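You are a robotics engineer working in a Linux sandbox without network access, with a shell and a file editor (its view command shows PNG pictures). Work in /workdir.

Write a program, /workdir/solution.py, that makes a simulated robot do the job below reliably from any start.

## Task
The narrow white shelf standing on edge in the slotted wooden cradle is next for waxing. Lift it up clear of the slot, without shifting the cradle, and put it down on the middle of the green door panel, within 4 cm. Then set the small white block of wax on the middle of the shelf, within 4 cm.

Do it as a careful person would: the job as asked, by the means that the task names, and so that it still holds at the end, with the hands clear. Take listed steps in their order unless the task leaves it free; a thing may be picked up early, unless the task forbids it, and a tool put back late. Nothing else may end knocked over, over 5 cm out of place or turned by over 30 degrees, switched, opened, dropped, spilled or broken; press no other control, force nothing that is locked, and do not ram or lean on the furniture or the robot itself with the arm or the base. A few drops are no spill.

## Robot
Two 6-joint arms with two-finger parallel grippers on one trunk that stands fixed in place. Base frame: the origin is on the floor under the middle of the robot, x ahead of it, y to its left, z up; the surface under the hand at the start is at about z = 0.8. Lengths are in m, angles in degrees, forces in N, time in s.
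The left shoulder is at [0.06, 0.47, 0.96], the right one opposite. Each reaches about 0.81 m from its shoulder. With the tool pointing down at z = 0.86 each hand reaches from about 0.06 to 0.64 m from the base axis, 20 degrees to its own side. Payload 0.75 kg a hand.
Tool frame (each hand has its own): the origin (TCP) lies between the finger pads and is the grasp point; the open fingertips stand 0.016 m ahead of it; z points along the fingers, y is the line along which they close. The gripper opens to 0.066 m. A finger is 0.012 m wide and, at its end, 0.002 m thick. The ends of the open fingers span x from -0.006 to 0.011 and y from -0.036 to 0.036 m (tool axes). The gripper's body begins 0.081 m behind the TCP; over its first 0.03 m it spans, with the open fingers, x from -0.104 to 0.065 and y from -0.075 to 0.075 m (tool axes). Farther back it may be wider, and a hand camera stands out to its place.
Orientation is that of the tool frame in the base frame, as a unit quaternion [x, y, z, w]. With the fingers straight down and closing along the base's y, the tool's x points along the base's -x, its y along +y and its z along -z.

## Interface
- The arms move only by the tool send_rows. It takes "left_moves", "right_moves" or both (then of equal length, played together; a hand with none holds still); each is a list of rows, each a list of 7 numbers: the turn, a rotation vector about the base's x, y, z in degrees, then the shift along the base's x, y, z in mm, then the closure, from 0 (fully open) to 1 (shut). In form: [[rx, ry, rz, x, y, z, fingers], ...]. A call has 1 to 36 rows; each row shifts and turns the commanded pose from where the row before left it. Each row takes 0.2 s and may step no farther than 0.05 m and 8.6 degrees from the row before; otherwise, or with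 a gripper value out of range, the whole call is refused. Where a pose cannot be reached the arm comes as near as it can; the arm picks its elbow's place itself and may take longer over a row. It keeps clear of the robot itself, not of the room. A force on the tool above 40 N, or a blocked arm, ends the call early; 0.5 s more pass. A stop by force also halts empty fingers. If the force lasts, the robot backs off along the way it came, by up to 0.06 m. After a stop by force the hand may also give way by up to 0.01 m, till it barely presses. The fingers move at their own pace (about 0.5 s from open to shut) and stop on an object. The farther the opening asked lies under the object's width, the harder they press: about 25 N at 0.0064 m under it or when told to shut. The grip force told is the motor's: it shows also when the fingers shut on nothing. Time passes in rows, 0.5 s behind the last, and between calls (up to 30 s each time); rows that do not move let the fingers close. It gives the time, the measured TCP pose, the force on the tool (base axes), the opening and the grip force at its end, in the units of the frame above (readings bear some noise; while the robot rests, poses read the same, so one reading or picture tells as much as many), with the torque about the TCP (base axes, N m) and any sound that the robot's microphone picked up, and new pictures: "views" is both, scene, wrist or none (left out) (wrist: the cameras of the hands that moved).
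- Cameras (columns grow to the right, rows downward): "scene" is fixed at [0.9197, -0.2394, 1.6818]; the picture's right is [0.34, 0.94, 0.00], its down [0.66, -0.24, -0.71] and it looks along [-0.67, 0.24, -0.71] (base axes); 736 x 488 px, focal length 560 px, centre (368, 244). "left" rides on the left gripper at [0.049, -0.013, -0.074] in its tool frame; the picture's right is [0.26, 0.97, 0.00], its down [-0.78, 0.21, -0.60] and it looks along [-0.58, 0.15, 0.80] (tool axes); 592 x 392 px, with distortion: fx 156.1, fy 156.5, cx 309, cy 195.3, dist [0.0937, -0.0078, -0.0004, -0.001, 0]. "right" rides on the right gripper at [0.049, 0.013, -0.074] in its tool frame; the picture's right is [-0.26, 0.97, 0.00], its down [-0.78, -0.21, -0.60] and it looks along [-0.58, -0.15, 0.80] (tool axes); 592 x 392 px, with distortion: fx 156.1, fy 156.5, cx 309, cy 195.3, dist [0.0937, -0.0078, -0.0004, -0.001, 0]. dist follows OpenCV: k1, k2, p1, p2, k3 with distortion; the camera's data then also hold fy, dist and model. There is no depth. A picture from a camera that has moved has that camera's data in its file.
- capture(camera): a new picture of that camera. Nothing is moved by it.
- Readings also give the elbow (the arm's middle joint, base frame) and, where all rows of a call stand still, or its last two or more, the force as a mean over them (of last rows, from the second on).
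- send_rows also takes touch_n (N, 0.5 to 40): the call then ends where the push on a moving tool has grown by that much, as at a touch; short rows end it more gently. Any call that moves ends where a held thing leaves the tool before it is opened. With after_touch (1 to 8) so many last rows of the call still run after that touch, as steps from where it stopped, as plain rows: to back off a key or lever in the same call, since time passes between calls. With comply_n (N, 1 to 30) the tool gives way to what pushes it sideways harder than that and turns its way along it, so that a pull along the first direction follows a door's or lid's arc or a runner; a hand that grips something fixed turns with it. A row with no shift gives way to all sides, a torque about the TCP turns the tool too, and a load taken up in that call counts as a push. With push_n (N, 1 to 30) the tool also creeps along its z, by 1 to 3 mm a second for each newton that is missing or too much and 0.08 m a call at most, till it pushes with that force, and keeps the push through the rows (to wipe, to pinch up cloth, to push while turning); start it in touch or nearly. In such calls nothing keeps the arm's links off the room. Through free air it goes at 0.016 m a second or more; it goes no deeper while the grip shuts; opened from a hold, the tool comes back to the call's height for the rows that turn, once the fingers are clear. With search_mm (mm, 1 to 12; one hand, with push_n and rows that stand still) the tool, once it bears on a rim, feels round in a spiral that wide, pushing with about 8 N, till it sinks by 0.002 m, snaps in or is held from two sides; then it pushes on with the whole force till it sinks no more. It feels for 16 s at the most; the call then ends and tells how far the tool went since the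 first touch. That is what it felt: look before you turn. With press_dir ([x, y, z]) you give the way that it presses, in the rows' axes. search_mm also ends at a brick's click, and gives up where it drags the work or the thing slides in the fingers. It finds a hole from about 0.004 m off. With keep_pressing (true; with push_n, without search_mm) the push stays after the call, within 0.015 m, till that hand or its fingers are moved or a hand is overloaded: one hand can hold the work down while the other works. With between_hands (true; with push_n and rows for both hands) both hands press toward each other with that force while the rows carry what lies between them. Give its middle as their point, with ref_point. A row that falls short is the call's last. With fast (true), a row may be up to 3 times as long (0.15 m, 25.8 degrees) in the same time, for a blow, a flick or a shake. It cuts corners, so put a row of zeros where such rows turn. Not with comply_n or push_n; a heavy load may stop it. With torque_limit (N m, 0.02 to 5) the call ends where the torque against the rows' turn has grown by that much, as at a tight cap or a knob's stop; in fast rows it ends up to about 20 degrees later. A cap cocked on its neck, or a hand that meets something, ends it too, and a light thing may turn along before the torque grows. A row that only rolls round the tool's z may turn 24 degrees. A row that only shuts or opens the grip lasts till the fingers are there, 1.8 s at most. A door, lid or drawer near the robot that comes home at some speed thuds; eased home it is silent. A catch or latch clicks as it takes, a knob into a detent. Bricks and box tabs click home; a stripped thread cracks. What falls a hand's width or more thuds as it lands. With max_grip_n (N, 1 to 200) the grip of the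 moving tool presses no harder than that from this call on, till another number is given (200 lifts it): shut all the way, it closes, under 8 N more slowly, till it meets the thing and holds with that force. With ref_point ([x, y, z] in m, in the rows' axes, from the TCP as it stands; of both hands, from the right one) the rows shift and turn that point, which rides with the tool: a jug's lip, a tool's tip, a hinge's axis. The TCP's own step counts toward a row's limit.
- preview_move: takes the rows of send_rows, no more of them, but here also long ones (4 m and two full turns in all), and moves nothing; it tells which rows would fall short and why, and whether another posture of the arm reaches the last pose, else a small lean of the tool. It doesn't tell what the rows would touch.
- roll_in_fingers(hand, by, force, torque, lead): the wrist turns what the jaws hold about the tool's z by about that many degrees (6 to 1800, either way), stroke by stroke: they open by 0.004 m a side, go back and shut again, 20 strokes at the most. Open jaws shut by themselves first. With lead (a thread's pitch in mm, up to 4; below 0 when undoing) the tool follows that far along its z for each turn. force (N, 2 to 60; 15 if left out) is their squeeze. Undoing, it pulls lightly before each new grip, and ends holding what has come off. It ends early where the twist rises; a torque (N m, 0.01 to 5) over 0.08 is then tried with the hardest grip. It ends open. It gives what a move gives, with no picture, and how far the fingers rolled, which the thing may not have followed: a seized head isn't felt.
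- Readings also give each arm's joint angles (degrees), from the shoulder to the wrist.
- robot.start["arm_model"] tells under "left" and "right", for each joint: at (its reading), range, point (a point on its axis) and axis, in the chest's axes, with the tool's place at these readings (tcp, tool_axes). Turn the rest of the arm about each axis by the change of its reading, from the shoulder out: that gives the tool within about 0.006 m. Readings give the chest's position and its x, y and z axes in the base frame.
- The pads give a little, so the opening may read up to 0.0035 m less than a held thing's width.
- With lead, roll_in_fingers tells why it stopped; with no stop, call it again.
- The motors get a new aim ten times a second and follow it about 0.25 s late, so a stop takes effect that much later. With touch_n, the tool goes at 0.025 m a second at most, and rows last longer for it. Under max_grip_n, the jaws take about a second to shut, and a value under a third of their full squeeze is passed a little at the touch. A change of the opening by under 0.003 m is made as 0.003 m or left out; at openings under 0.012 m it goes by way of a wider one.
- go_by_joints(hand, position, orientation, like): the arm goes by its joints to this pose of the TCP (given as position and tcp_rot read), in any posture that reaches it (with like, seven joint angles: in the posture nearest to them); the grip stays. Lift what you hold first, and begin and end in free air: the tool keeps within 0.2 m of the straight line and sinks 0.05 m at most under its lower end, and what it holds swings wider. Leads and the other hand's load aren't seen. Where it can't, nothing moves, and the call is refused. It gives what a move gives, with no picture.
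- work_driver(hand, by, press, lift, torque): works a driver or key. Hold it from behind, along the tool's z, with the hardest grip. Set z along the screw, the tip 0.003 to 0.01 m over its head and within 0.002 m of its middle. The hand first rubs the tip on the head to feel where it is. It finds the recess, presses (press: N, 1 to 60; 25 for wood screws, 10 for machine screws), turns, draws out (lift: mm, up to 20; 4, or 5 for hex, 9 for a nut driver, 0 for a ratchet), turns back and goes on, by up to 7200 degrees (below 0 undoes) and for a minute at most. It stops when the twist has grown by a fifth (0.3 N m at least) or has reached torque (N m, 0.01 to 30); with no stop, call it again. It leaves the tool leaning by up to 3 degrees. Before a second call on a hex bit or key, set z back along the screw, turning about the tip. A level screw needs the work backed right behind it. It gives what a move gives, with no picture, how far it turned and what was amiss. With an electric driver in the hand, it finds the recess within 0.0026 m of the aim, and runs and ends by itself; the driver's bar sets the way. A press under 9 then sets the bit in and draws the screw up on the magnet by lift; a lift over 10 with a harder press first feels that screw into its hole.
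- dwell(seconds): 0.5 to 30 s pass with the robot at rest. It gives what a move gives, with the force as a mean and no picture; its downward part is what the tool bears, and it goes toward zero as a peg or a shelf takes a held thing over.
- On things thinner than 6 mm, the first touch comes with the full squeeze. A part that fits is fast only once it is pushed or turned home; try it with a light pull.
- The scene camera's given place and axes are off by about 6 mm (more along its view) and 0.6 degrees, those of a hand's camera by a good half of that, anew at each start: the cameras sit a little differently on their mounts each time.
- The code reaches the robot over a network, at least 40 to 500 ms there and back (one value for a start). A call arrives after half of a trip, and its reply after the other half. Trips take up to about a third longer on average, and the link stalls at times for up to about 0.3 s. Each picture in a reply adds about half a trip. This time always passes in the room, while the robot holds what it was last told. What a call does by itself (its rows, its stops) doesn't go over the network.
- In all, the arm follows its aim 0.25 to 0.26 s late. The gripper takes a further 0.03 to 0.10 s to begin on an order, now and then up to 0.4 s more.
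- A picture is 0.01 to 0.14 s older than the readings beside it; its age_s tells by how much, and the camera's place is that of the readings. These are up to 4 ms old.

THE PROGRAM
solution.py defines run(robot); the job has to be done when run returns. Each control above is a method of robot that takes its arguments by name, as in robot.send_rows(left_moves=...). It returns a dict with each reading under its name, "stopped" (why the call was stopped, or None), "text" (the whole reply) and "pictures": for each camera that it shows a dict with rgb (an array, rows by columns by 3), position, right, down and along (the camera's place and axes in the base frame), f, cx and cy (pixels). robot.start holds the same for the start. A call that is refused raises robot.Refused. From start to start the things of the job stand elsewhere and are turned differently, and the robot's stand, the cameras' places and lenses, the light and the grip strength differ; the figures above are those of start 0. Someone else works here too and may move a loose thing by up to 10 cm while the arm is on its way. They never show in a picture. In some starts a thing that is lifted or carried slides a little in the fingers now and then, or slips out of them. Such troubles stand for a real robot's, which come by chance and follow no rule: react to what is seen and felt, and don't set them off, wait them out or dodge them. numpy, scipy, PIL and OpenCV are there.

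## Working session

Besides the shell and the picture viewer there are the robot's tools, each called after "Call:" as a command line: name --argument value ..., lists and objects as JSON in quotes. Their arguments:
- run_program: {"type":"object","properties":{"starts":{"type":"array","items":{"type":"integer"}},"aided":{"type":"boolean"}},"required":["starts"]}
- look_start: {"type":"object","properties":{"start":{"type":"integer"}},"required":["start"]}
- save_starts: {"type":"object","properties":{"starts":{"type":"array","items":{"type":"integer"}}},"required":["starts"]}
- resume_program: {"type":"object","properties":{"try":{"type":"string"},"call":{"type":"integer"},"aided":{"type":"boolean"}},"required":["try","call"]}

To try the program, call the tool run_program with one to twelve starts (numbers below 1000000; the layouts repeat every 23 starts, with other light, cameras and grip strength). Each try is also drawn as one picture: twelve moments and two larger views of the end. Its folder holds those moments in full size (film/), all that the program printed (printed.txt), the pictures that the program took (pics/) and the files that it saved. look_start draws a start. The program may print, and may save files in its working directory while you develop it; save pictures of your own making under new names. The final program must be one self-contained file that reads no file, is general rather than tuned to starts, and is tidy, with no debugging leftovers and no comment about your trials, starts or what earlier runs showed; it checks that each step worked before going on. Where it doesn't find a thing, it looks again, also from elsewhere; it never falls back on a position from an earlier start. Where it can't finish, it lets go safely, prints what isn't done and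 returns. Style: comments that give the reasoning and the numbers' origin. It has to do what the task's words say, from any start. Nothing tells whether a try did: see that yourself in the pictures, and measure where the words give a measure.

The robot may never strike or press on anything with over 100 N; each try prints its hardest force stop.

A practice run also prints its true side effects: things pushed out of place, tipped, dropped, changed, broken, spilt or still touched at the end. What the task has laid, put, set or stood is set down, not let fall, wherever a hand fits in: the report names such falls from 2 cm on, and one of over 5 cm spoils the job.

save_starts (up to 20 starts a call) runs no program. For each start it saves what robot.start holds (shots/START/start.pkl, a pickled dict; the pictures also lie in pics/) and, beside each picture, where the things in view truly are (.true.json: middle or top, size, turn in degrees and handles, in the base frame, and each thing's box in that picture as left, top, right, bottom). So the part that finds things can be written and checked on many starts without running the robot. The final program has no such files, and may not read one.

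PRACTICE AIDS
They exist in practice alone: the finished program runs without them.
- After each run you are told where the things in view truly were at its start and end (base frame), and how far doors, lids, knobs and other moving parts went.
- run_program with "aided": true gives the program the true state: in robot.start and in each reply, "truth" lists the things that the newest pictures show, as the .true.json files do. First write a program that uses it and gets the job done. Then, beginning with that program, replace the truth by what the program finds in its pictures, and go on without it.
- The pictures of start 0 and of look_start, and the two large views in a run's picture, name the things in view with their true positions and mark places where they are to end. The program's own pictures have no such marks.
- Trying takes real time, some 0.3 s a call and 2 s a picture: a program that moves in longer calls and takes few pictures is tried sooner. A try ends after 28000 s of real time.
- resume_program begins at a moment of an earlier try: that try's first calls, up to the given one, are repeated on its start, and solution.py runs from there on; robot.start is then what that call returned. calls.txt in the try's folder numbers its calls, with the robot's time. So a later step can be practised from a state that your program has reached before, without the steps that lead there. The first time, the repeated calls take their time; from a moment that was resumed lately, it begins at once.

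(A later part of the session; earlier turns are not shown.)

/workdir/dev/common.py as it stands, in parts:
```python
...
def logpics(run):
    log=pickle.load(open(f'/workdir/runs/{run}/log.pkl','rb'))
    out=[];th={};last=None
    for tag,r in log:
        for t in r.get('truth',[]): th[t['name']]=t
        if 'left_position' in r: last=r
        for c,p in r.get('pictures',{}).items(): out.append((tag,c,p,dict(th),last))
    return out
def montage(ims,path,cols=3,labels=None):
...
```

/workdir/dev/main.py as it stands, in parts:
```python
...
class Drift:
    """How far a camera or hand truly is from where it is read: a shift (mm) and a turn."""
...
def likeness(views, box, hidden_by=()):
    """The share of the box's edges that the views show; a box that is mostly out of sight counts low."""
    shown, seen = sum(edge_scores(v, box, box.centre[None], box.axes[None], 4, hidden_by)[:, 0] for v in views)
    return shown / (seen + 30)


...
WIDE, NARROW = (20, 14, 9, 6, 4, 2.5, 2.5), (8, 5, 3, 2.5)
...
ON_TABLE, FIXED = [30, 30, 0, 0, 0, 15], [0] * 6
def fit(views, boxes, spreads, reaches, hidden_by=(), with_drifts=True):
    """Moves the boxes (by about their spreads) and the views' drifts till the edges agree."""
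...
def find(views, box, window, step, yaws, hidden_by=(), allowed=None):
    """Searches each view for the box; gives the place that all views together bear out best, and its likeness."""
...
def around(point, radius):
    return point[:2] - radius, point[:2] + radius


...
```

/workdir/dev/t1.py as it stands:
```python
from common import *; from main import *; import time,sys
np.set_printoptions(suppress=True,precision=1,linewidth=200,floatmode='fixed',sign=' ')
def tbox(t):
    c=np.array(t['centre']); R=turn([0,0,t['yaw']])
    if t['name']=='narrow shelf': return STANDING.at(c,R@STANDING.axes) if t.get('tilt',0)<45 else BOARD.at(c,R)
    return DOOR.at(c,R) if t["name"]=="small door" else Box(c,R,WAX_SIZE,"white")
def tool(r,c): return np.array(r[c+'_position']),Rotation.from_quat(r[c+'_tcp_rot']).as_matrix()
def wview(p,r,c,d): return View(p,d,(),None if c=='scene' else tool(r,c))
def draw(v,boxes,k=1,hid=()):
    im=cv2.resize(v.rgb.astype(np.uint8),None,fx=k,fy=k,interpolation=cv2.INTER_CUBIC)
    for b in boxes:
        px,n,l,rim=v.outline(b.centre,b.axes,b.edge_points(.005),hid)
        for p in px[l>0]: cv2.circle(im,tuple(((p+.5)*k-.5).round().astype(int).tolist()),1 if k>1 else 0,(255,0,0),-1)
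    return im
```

```bash
cd /workdir; for r in 008_start21 008_start3; do echo == $r; cat runs/$r/printed.txt; grep -v '#[0-9]* \(lift\|take_shelf\|rest\|back_off\|watch\)' runs/$r/my.txt; done | cut -c1-200
```

```text
== 008_start21
door <0.292 -0.014 0.808 y91.4 t0.0,0.0> 0.877
      T2 shelf[0.48, 0.272, 0.878, -90.0, 0] door[0.297, -0.012, 0.808, 92.0, 0] wax[0.262, 0.186, 0.812, -162.0, 0] cradle[0.48, 0.272, 0.83, -90.0, 0]
watch <0.297 -0.008 0.808 y91.8 t0.0,0.0> (0.8841, 0.9286) [2.5 2.0 2.5 0.0 0.0 0.4] [-1.2 -1.0 1.1 0.5 1.1 0.7]
shelf <0.481 0.277 0.878 y90.0 t0.0,90.0> 0.4836
track <0.481 0.277 0.878 y90.0 t0.0,90.0> 0.482 <0.481 0.277 0.878 y90.1 t0.0,90.0> 0.4817
wrist shelf <0.475 0.268 0.878 y89.3 t0.0,90.0> 0.6711
near shelf <0.479 0.275 0.878 y89.9 t0.0,90.0> 0.9059 0.001751 [-0.0 -0.0 -4.9 1.4 -1.3 0.5]
near shelf <0.478 0.274 0.878 y90.0 t0.0,90.0> 0.5907 0.0009995 [0.0 0.0 -5.3 1.2 -1.2 0.5]
at shelf 0.0007435
lift 0.002052
        #29 carry_shelf left t48 p[0.2616, -0.0025, 0.9632] w0.0158 F[-1.1, 15.7, -2.7]
      T30 shelf[0.284, -0.01, 0.939, -91.0, 57] cradle[0.479, 0.272, 0.83, -90.0, 0]
      T31 shelf[0.284, -0.011, 0.94, -91.0, 57]
held <0.297 -0.008 0.808 y91.8 t0.0,0.0> <0.283 -0.005 0.940 y88.4 t1.1,32.0> 0.785 0.7368 [2.7 30.8 8.2] [0.8 1.6 1.9]
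      T32 shelf[0.284, -0.012, 0.924, -88.0, 55]
        #32 lower_shelf left t50 p[0.2621, -0.0062, 0.9495] w0.0158 F[-1.2, 15.8, -2.8]
      T33 shelf[0.288, -0.012, 0.914, -87.0, 54]
        #33 lower_shelf left t51 p[0.2664, -0.0067, 0.94] w0.0158 F[-0.6, -1.7, 3.3]
      T34 shelf[0.29, -0.01, 0.899, -88.0, 54]
        #34 lower_shelf left t52 p[0.2689, -0.0042, 0.9253] w0.0158 F[-1.0, -3.4, 2.1]
      T35 shelf[0.292, -0.01, 0.884, -88.0, 54]
        #35 lower_shelf left t54 p[0.2708, -0.0049, 0.9106] w0.0158 F[-1.9, -3.9, 2.6]
      T36 shelf[0.293, -0.01, 0.873, -88.0, 53]
        #36 lower_shelf left t55 p[0.2712, -0.0053, 0.8996] w0.0158 F[-0.6, 2.2, 1.1]
lower 0.002113
      T37 shelf[0.293, -0.01, 0.873, -88.0, 54]
held <0.297 -0.008 0.808 y91.8 t0.0,0.0> <0.292 -0.005 0.873 y91.9 t0.5,35.1> 0.7098 0.7816 [0.6 32.5 10.0] [0.7 1.7 1.7]
      T39 shelf[0.294, -0.012, 0.859, -88.0, 53]
        #39 lower_shelf left t57 p[0.2724, -0.0076, 0.8862] w0.0158 F[-1.3, -0.8, 2.6]
      T40 shelf[0.295, -0.013, 0.857, -88.0, 55]
        #40 lower_shelf left t58 p[0.2729, -0.0086, 0.8837] w0.0158 F[-0.8, 7.5, 5.0]
lower 0.003102
      T41 shelf[0.295, -0.013, 0.843, -88.0, 71]
        #41 lower_shelf left t62 p[0.2725, -0.0082, 0.8826] w0.0659 F[-0.1, -1.5, -1.1]
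      T42 shelf[0.298, -0.015, 0.838, -88.0, 76]
        #42 lower_shelf left t64 p[0.2728, -0.0102, 0.8747] w0.0659 F[-0.6, -2.6, 3.3]
      T43 shelf[0.299, -0.013, 0.834, -88.0, 80]
        #43 lower_shelf left t64 p[0.2722, -0.0075, 0.8661] w0.0659 F[0.0, 3.5, 1.9]
      T44 shelf[0.298, -0.012, 0.831, -88.0, 83]
        #44 lower_shelf left t66 p[0.2627, -0.0077, 0.865] w0.0659 F[1.7, -4.7, 2.3]
      T45 shelf[0.295, -0.013, 0.828, -88.0, 86]
        #45 lower_shelf left t67 p[0.2496, -0.0087, 0.8649] w0.0659 F[0.7, -4.5, -1.2]
      T46 shelf[0.296, -0.012, 0.824, -89.0, 90]
        #46 lower_shelf left t68 p[0.245, -0.0065, 0.8662] w0.0651 F[7.0, -8.6, -5.8]
        #47 lower_shelf left t69 p[0.2329, -0.0101, 0.8705] w0.0651 F[5.3, -9.8, -4.7]
        #48 lower_shelf left t71 p[0.2211, -0.0109, 0.8723] w0.0653 F[3.4, -13.0, -5.6]
        #49 lower_shelf left t72 p[0.2179, -0.0117, 1.0015] w0.0659 F[1.0, 0.9, -8.8]
flat <0.295 -0.008 0.824 y91.4 t0.0,0.0> 0.9094
measured <0.297 -0.008 0.808 y91.8 t0.0,0.0> <0.295 -0.008 0.824 y91.4 t0.0,0.0> 0.002566 0.8382
wax plain ((0.09671, <0.301 0.135 0.844 y0.7 t0.0,0.0>), (-0.01535, <0.306 0.114 0.851 y175.8 t0.0,0.0>), (-0.016, <0.330 0.099 0.856 y170.3 t0.0,0.0>))
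wax white ((0.7404, <0.262 0.190 0.812 y18.1 t0.0,0.0>), (0.2741, <0.256 0.187 0.819 y24.8 t0.0,0.0>), (0.2621, <0.262 0.191 0.824 y111.9 t0.0,0.0>))
plan left 288.1 0 True
        #54 take_wax left t90 p[0.2585, 0.1951, 0.9291] w0.0659 F[-7.2, 10.2, -1.5]
wrist wax 0.11 <0.257 0.188 0.812 y19.2 t0.0,0.0> 0.6381
   fitted <0.257 0.191 0.812 y18.8 t0.0,0.0> 0.7473 [-0.0 -0.1 -6.3 0.9 0.4 0.0]
        #56 take_wax left t92 p[0.2618, 0.1884, 0.9077] w0.0659 F[2.1, -1.5, 5.9]
        #57 take_wax left t94 p[0.2571, 0.1903, 0.8909] w0.0659 F[2.0, -1.7, 6.5]
wrist wax 0.06 <0.258 0.190 0.812 y19.3 t0.0,0.0> 0.7057
   fitted <0.260 0.189 0.812 y19.0 t0.0,0.0> 0.7042 [-0.0 0.0 -8.2 -0.4 -1.2 0.1]
        #59 take_wax left t96 p[0.2564, 0.1926, 0.8636] w0.0659 F[-4.5, 6.2, 3.5]
        #60 take_wax left t96 p[0.2591, 0.1896, 0.8612] w0.0659 F[-5.3, 6.2, 3.0]
wrist wax 0.03 <0.260 0.189 0.812 y19.3 t0.0,0.0> 0.6901
   fitted <0.260 0.188 0.812 y18.5 t0.0,0.0> 0.6848 [-0.0 0.0 -7.7 -0.9 -1.3 -0.4]
        #62 take_wax left t98 p[0.2607, 0.1888, 0.8504] w0.0659 F[-4.6, 6.4, 4.3]
        #63 take_wax left t99 p[0.2625, 0.1856, 0.8404] w0.0659 F[2.3, -2.1, 6.8]
        #64 take_wax left t100 p[0.2604, 0.188, 0.832] w0.0659 F[2.7, -1.8, 6.1]
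at wax 0.0006363
        #65 take_wax left t102 p[0.2598, 0.188, 0.8312] w0.0489 F[-1.2, 3.1, 6.6]
        #66 take_wax left t103 p[0.2574, 0.1915, 0.8314] w0.0489 F[2.0, -3.5, -6.9]
        #67 take_wax left t104 p[0.258, 0.1906, 0.8377] w0.0489 F[2.9, -1.1, -8.0]
        #68 take_wax left t105 p[0.2597, 0.1879, 0.8472] w0.0489 F[-1.4, 0.8, -9.4]
        #69 take_wax left t107 p[0.262, 0.186, 0.9397] w0.0489 F[-0.2, 0.9, -9.7]
        #70 set_down_wax left t109 p[0.2959, -0.0092, 0.9555] w0.0489 F[-10.2, 22.3, -6.6]
        #71 set_down_wax left t111 p[0.295, -0.0111, 0.936] w0.0489 F[0.1, -1.5, 4.1]
        #72 set_down_wax left t112 p[0.2943, -0.0081, 0.9099] w0.0489 F[2.8, -5.7, 5.5]
        #73 set_down_wax left t114 p[0.2956, -0.0076, 0.8901] w0.0489 F[1.6, -4.8, 5.6]
set 0.002105 5.6
        #74 set_down_wax left t115 p[0.2958, -0.0083, 0.88] w0.0489 F[2.2, -4.7, 6.4]
        #75 set_down_wax left t116 p[0.2959, -0.0077, 0.8695] w0.0489 F[2.8, -3.6, 5.1]
        #76 set_down_wax left t117 p[0.2958, -0.0081, 0.8649] w0.0489 F[5.1, -8.0, 12.2]
set 0.003829 12.2
      T85 wax[0.296, -0.013, 0.844, -154.0, 0]
flat <0.295 -0.008 0.824 y91.4 t0.0,0.0> 0.9349
measured <0.297 -0.008 0.808 y91.8 t0.0,0.0> <0.295 -0.008 0.824 y91.4 t0.0,0.0> 0.002615 0.8492
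wax plain ((0.4884, <0.289 -0.005 0.844 y73.2 t0.0,0.0>), (0.3166, <0.290 0.003 0.851 y29.4 t0.0,0.0>), (0.3275, <0.286 0.003 0.856 y95.6 t0.0,0.0>))
== 008_start3
door <0.360 -0.057 0.808 y174.9 t0.0,0.0> 0.9423
      T2 shelf[0.48, 0.217, 0.878, -90.0, 0] door[0.347, -0.052, 0.808, 175.0, 0] wax[0.323, 0.227, 0.812, -121.0, 0] cradle[0.48, 0.217, 0.83, -90.0, 0]
watch <0.353 -0.055 0.808 y174.9 t0.0,0.0> (0.944, 0.8871) [-2.7 0.1 -3.9 0.1 0.4 -0.0] [1.3 -0.1 -1.4 -1.2 -1.2 -3.3]
shelf <0.486 0.213 0.878 y89.9 t0.0,90.0> 0.4701
track <0.486 0.213 0.878 y89.9 t0.0,90.0> 0.4442 <0.485 0.214 0.878 y89.9 t0.0,90.0> 0.4444
wrist shelf <0.495 0.206 0.878 y93.9 t0.0,90.0> 0.6624
near shelf <0.484 0.212 0.878 y90.2 t0.0,90.0> 0.8368 0.001904 [0.2 -0.0 -4.0 2.9 0.3 -3.8]
near shelf <0.484 0.212 0.878 y90.3 t0.0,90.0> 0.4645 0.001883 [0.0 -0.0 -5.6 2.7 0.3 -3.9]
at shelf 0.000871
lift 0.005124
        #28 carry_shelf left t45 p[0.3747, -0.0237, 0.968] w0.0158 F[2.9, -1.6, 2.1]
        #29 carry_shelf left t47 p[0.3752, -0.0238, 0.9473] w0.0158 F[1.1, -3.4, 2.5]
      T30 shelf[0.352, -0.058, 0.925, -19.0, 54] cradle[0.483, 0.217, 0.83, -90.0, 0]
      T31 shelf[0.352, -0.058, 0.924, -19.0, 54]
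held <0.353 -0.055 0.808 y174.9 t0.0,0.0> <0.357 -0.062 0.924 y160.4 t-2.9,36.4> 0.6874 0.8698 [-5.5 47.7 6.2] [1.3 4.8 -2.3]
      T32 shelf[0.356, -0.06, 0.91, -15.0, 55]
        #32 lower_shelf left t49 p[0.3788, -0.0192, 0.9339] w0.0158 F[3.0, -0.7, 1.0]
      T33 shelf[0.358, -0.057, 0.894, -15.0, 55]
        #33 lower_shelf left t51 p[0.3807, -0.0164, 0.9177] w0.0158 F[0.0, -2.5, 1.6]
      T34 shelf[0.361, -0.055, 0.881, -15.0, 55]
        #34 lower_shelf left t52 p[0.3838, -0.0131, 0.9042] w0.0158 F[1.8, -3.5, 1.2]
      T35 shelf[0.363, -0.053, 0.877, -15.0, 55]
        #35 lower_shelf left t53 p[0.3858, -0.0113, 0.8995] w0.0158 F[1.0, -3.8, 1.8]
lower 0.0006366
      T37 shelf[0.363, -0.053, 0.876, -15.0, 55]
held <0.353 -0.055 0.808 y174.9 t0.0,0.0> <0.368 -0.057 0.876 y165.4 t-0.4,35.2> 0.7642 0.8545 [-5.6 52.9 8.9] [1.5 5.1 -1.7]
      T38 shelf[0.363, -0.05, 0.863, -15.0, 55]
        #38 lower_shelf left t55 p[0.3859, -0.0082, 0.8848] w0.0158 F[2.4, -4.3, 3.0]
      T39 shelf[0.364, -0.048, 0.856, -15.0, 56]
        #39 lower_shelf left t56 p[0.3874, -0.0056, 0.8782] w0.0158 F[1.2, -3.4, 3.7]
lower 0.00123
      T40 shelf[0.366, -0.043, 0.843, -15.0, 71]
        #40 lower_shelf left t60 p[0.3881, -0.0039, 0.8763] w0.0660 F[2.1, 1.2, 1.9]
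      T41 shelf[0.367, -0.045, 0.84, -15.0, 75]
        #41 lower_shelf left t61 p[0.3894, -0.0038, 0.8701] w0.0660 F[-0.1, -1.9, 3.8]
      T42 shelf[0.366, -0.047, 0.835, -15.0, 79]
        #42 lower_shelf left t62 p[0.3885, -0.0046, 0.8607] w0.0660 F[2.0, -2.3, 3.8]
      T43 shelf[0.366, -0.047, 0.831, -15.0, 82]
        #43 lower_shelf left t64 p[0.3876, -0.0038, 0.8535] w0.0653 F[-0.9, 1.5, 7.4]
      T44 shelf[0.366, -0.046, 0.831, -15.0, 83]
        #44 lower_shelf left t65 p[0.3874, -0.0, 0.8532] w0.0645 F[7.6, -16.1, 1.4]
      T45 shelf[0.366, -0.044, 0.829, -15.0, 85]
        #45 lower_shelf left t66 p[0.3892, 0.0099, 0.8535] w0.0645 F[7.5, -14.6, -2.3]
      T46 shelf[0.366, -0.044, 0.826, -15.0, 88]
        #46 lower_shelf left t68 p[0.394, 0.0201, 0.8534] w0.0645 F[6.0, -15.3, 1.1]
      T47 shelf[0.366, -0.043, 0.824, -15.0, 90] door[0.347, -0.051, 0.808, 175.0, 0]
        #47 lower_shelf left t69 p[0.3996, 0.0336, 0.8536] w0.0648 F[7.5, -14.3, -1.1]
        #48 lower_shelf left t70 p[0.4048, 0.0505, 0.8476] w0.0660 F[6.3, -7.9, -4.0]
        #49 lower_shelf left t71 p[0.4012, 0.0488, 0.8484] w0.0660 F[6.9, -5.4, -6.8]
        #50 lower_shelf left t72 p[0.3987, 0.0466, 0.8488] w0.0660 F[2.4, -1.4, -7.7]
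        #51 lower_shelf left t74 p[0.4, 0.0442, 0.8538] w0.0660 F[-0.7, 1.9, -8.3]
        #52 lower_shelf left t76 p[0.4059, 0.0385, 0.995] w0.0660 F[-1.7, -0.3, -8.9]
flat <0.372 -0.046 0.824 y165.3 t0.0,0.0> 0.8556
measured <0.353 -0.055 0.808 y174.9 t0.0,0.0> <0.372 -0.046 0.824 y165.3 t0.0,0.0> 0.02191 0.8199
wax plain ((0.04978, <0.294 -0.078 0.844 y74.1 t0.0,0.0>), (-0.05878, <0.247 -0.053 0.851 y104.0 t0.0,0.0>), (-0.06215, <0.535 -0.048 0.856 y75.9 t0.0,0.0>))
wax white ((0.6163, <0.330 0.222 0.812 y59.3 t0.0,0.0>), (0.443, <0.335 0.220 0.819 y58.8 t0.0,0.0>), (0.2018, <0.337 0.224 0.824 y55.6 t0.0,0.0>))
plan left 239.3 15 True
        #57 take_wax left t94 p[0.3366, 0.2518, 0.9286] w0.0660 F[-12.5, 7.7, -1.0]
wrist wax 0.11 <0.318 0.201 0.812 y64.5 t0.0,0.0> 0.3573
flat <0.373 -0.046 0.824 y165.3 t0.0,0.0> 0.866
measured <0.353 -0.055 0.808 y174.9 t0.0,0.0> <0.373 -0.046 0.824 y165.3 t0.0,0.0> 0.02195 0.819
wax plain ((0.05813, <0.292 -0.077 0.844 y75.8 t0.0,0.0>), (-0.05879, <0.247 -0.053 0.851 y104.0 t0.0,0.0>), (-0.06805, <0.507 -0.040 0.856 y60.5 t0.0,0.0>))
wax white ((0.6243, <0.330 0.222 0.812 y59.2 t0.0,0.0>), (0.4415, <0.335 0.220 0.819 y59.2 t0.0,0.0>), (0.2076, <0.337 0.223 0.824 y52.3 t0.0,0.0>))
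plan left 239.2 15 True
        #66 take_wax left t118 p[0.3385, 0.2528, 0.9381] w0.0660 F[-11.1, 7.1, -0.5]
        #67 take_wax left t120 p[0.3441, 0.2456, 0.9306] w0.0660 F[-11.1, 7.7, -0.9]
wrist wax 0.11 <0.318 0.201 0.812 y64.1 t0.0,0.0> 0.3854
flat <0.373 -0.046 0.824 y165.3 t0.0,0.0> 0.8689
measured <0.353 -0.055 0.808 y174.9 t0.0,0.0> <0.373 -0.046 0.824 y165.3 t0.0,0.0> 0.02211 0.8223
wax plain ((0.06251, <0.292 -0.078 0.844 y75.6 t0.0,0.0>), (-0.05881, <0.247 -0.053 0.851 y104.0 t0.0,0.0>), (-0.08, None))
wax white ((0.6184, <0.331 0.222 0.812 y59.4 t0.0,0.0>), (0.4435, <0.335 0.220 0.819 y59.0 t0.0,0.0>), (0.1842, <0.337 0.223 0.824 y49.5 t0.0,0.0>))
plan left 239.4 15 True
        #76 take_wax left t144 p[0.3386, 0.2525, 0.9343] w0.0660 F[-11.6, 7.8, -1.8]
wrist wax 0.11 <0.318 0.200 0.812 y63.7 t0.0,0.0> 0.4062
   fitted <0.319 0.204 0.812 y64.3 t0.0,0.0> 0.4184 [-0.0 -0.1 -1.7 1.0 -0.2 -0.0]
        #78 take_wax left t146 p[0.3396, 0.2361, 0.9202] w0.0660 F[3.3, 0.6, 7.0]
        #79 take_wax left t148 p[0.3306, 0.2274, 0.8978] w0.0660 F[3.4, -0.2, 5.9]
        #80 take_wax left t149 p[0.3249, 0.2166, 0.8832] w0.0660 F[2.8, -0.8, 6.2]
wrist wax 0.06 <0.322 0.218 0.812 y65.2 t0.0,0.0> 0.6169
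   fitted <0.320 0.220 0.812 y63.9 t0.0,0.0> 0.6215 [0.0 -0.0 -1.5 3.5 1.8 -1.5]
        #82 take_wax left t151 p[0.3223, 0.2248, 0.8592] w0.0660 F[1.7, -2.8, 6.8]
        #83 take_wax left t152 p[0.3232, 0.2262, 0.8544] w0.0660 F[1.7, -2.6, 7.3]
wrist wax 0.03 <0.322 0.221 0.812 y65.0 t0.0,0.0> 0.5758
   fitted <0.323 0.222 0.812 y61.7 t0.0,0.0> 0.5694 [-0.0 -0.0 -2.2 3.7 -0.1 -3.3]
        #85 take_wax left t154 p[0.3195, 0.2275, 0.8403] w0.0660 F[-10.1, 5.5, 3.0]
        #86 take_wax left t155 p[0.3229, 0.2245, 0.8277] w0.0660 F[-10.6, 7.6, 4.2]
at wax 0.002833
        #87 take_wax left t157 p[0.3233, 0.2228, 0.8275] w0.0390 F[-8.3, 4.5, 2.9]
        #88 take_wax left t158 p[0.3204, 0.2243, 0.8284] w0.0390 F[-3.6, 1.7, -8.3]
        #89 take_wax left t159 p[0.3234, 0.2234, 0.8361] w0.0390 F[2.1, -2.0, -8.1]
        #90 take_wax left t160 p[0.3234, 0.2228, 0.8456] w0.0390 F[-0.4, 0.2, -10.2]
        #91 take_wax left t162 p[0.3261, 0.22, 0.9369] w0.0390 F[-0.4, 0.4, -10.1]
        #92 set_down_wax left t165 p[0.3763, -0.0434, 0.9508] w0.0390 F[-15.6, 26.0, -7.6]
        #93 set_down_wax left t166 p[0.3732, -0.0478, 0.9176] w0.0390 F[9.6, -17.6, 3.7]
        #94 set_down_wax left t168 p[0.3738, -0.0449, 0.8911] w0.0390 F[9.8, -16.1, 2.9]
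        #95 set_down_wax left t169 p[0.3726, -0.0439, 0.8791] w0.0390 F[13.6, -22.4, 0.3]
        #96 set_down_wax left t170 p[0.3723, -0.0434, 0.8788] w0.0390 F[-0.5, 0.2, -6.7]
        #97 set_down_wax left t171 p[0.3746, -0.0458, 0.8869] w0.0390 F[-4.1, 9.3, -7.0]
set 0.003027 -7
        #98 set_down_wax left t172 p[0.375, -0.0484, 0.8867] w0.0390 F[10.5, -17.0, 3.0]
        #99 set_down_wax left t173 p[0.3739, -0.047, 0.8794] w0.0390 F[3.8, -4.5, 1.0]
        #100 set_down_wax left t174 p[0.3725, -0.0464, 0.8759] w0.0390 F[2.5, -6.4, 4.0]
        #101 set_down_wax left t176 p[0.3723, -0.0455, 0.8702] w0.0390 F[-3.5, 3.1, 3.7]
        #102 set_down_wax left t177 p[0.3733, -0.0454, 0.8655] w0.0390 F[-15.1, 23.2, 5.3]
        #103 set_down_wax left t178 p[0.3747, -0.0474, 0.8638] w0.0390 F[4.6, -8.7, 15.2]
set 0.006817 15.2
      T112 shelf[0.366, -0.042, 0.824, -15.0, 90] wax[0.374, -0.041, 0.844, -63.0, 0]
flat <0.372 -0.045 0.824 y165.2 t0.0,0.0> 0.8681
measured <0.353 -0.055 0.808 y174.9 t0.0,0.0> <0.372 -0.045 0.824 y165.2 t0.0,0.0> 0.0221 0.8289
wax plain ((0.3536, <0.382 -0.045 0.844 y118.5 t0.0,0.0>), (0.1434, <0.386 -0.041 0.851 y120.5 t0.0,0.0>), (0.1485, <0.377 -0.025 0.856 y170.1 t0.0,0.0>))
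```

```bash
cd /workdir/dev; cat > t12.py <<'E'
from t1 import *
ims=[];lb=[]
for run in sys.argv[1:]:
  for t,c,p,th,r in logpics(run):
    if t=='take_wax':
        v=wview(p,r,c,Drift(4,3.5)); T=tbox(th['wax block'])
        f,sc=find([v],T,around(T.centre,.04),.004,np.arange(-20,21,5))
        if f is None: continue
        g,=fit([v],[f],[ON_TABLE],WIDE[2:])
        ims.append(draw(v,[g],1)); lb.append('%s %.2f %.2f'%(run,sc,likeness([v],g)))
        ims.append((v.maps['white']*255).astype(np.uint8)); lb.append('')
montage(ims[2:10],'/tmp/a.png',2,lb[2:10])
E
python3 t12.py 008_start3
```

```text
(no output)
```

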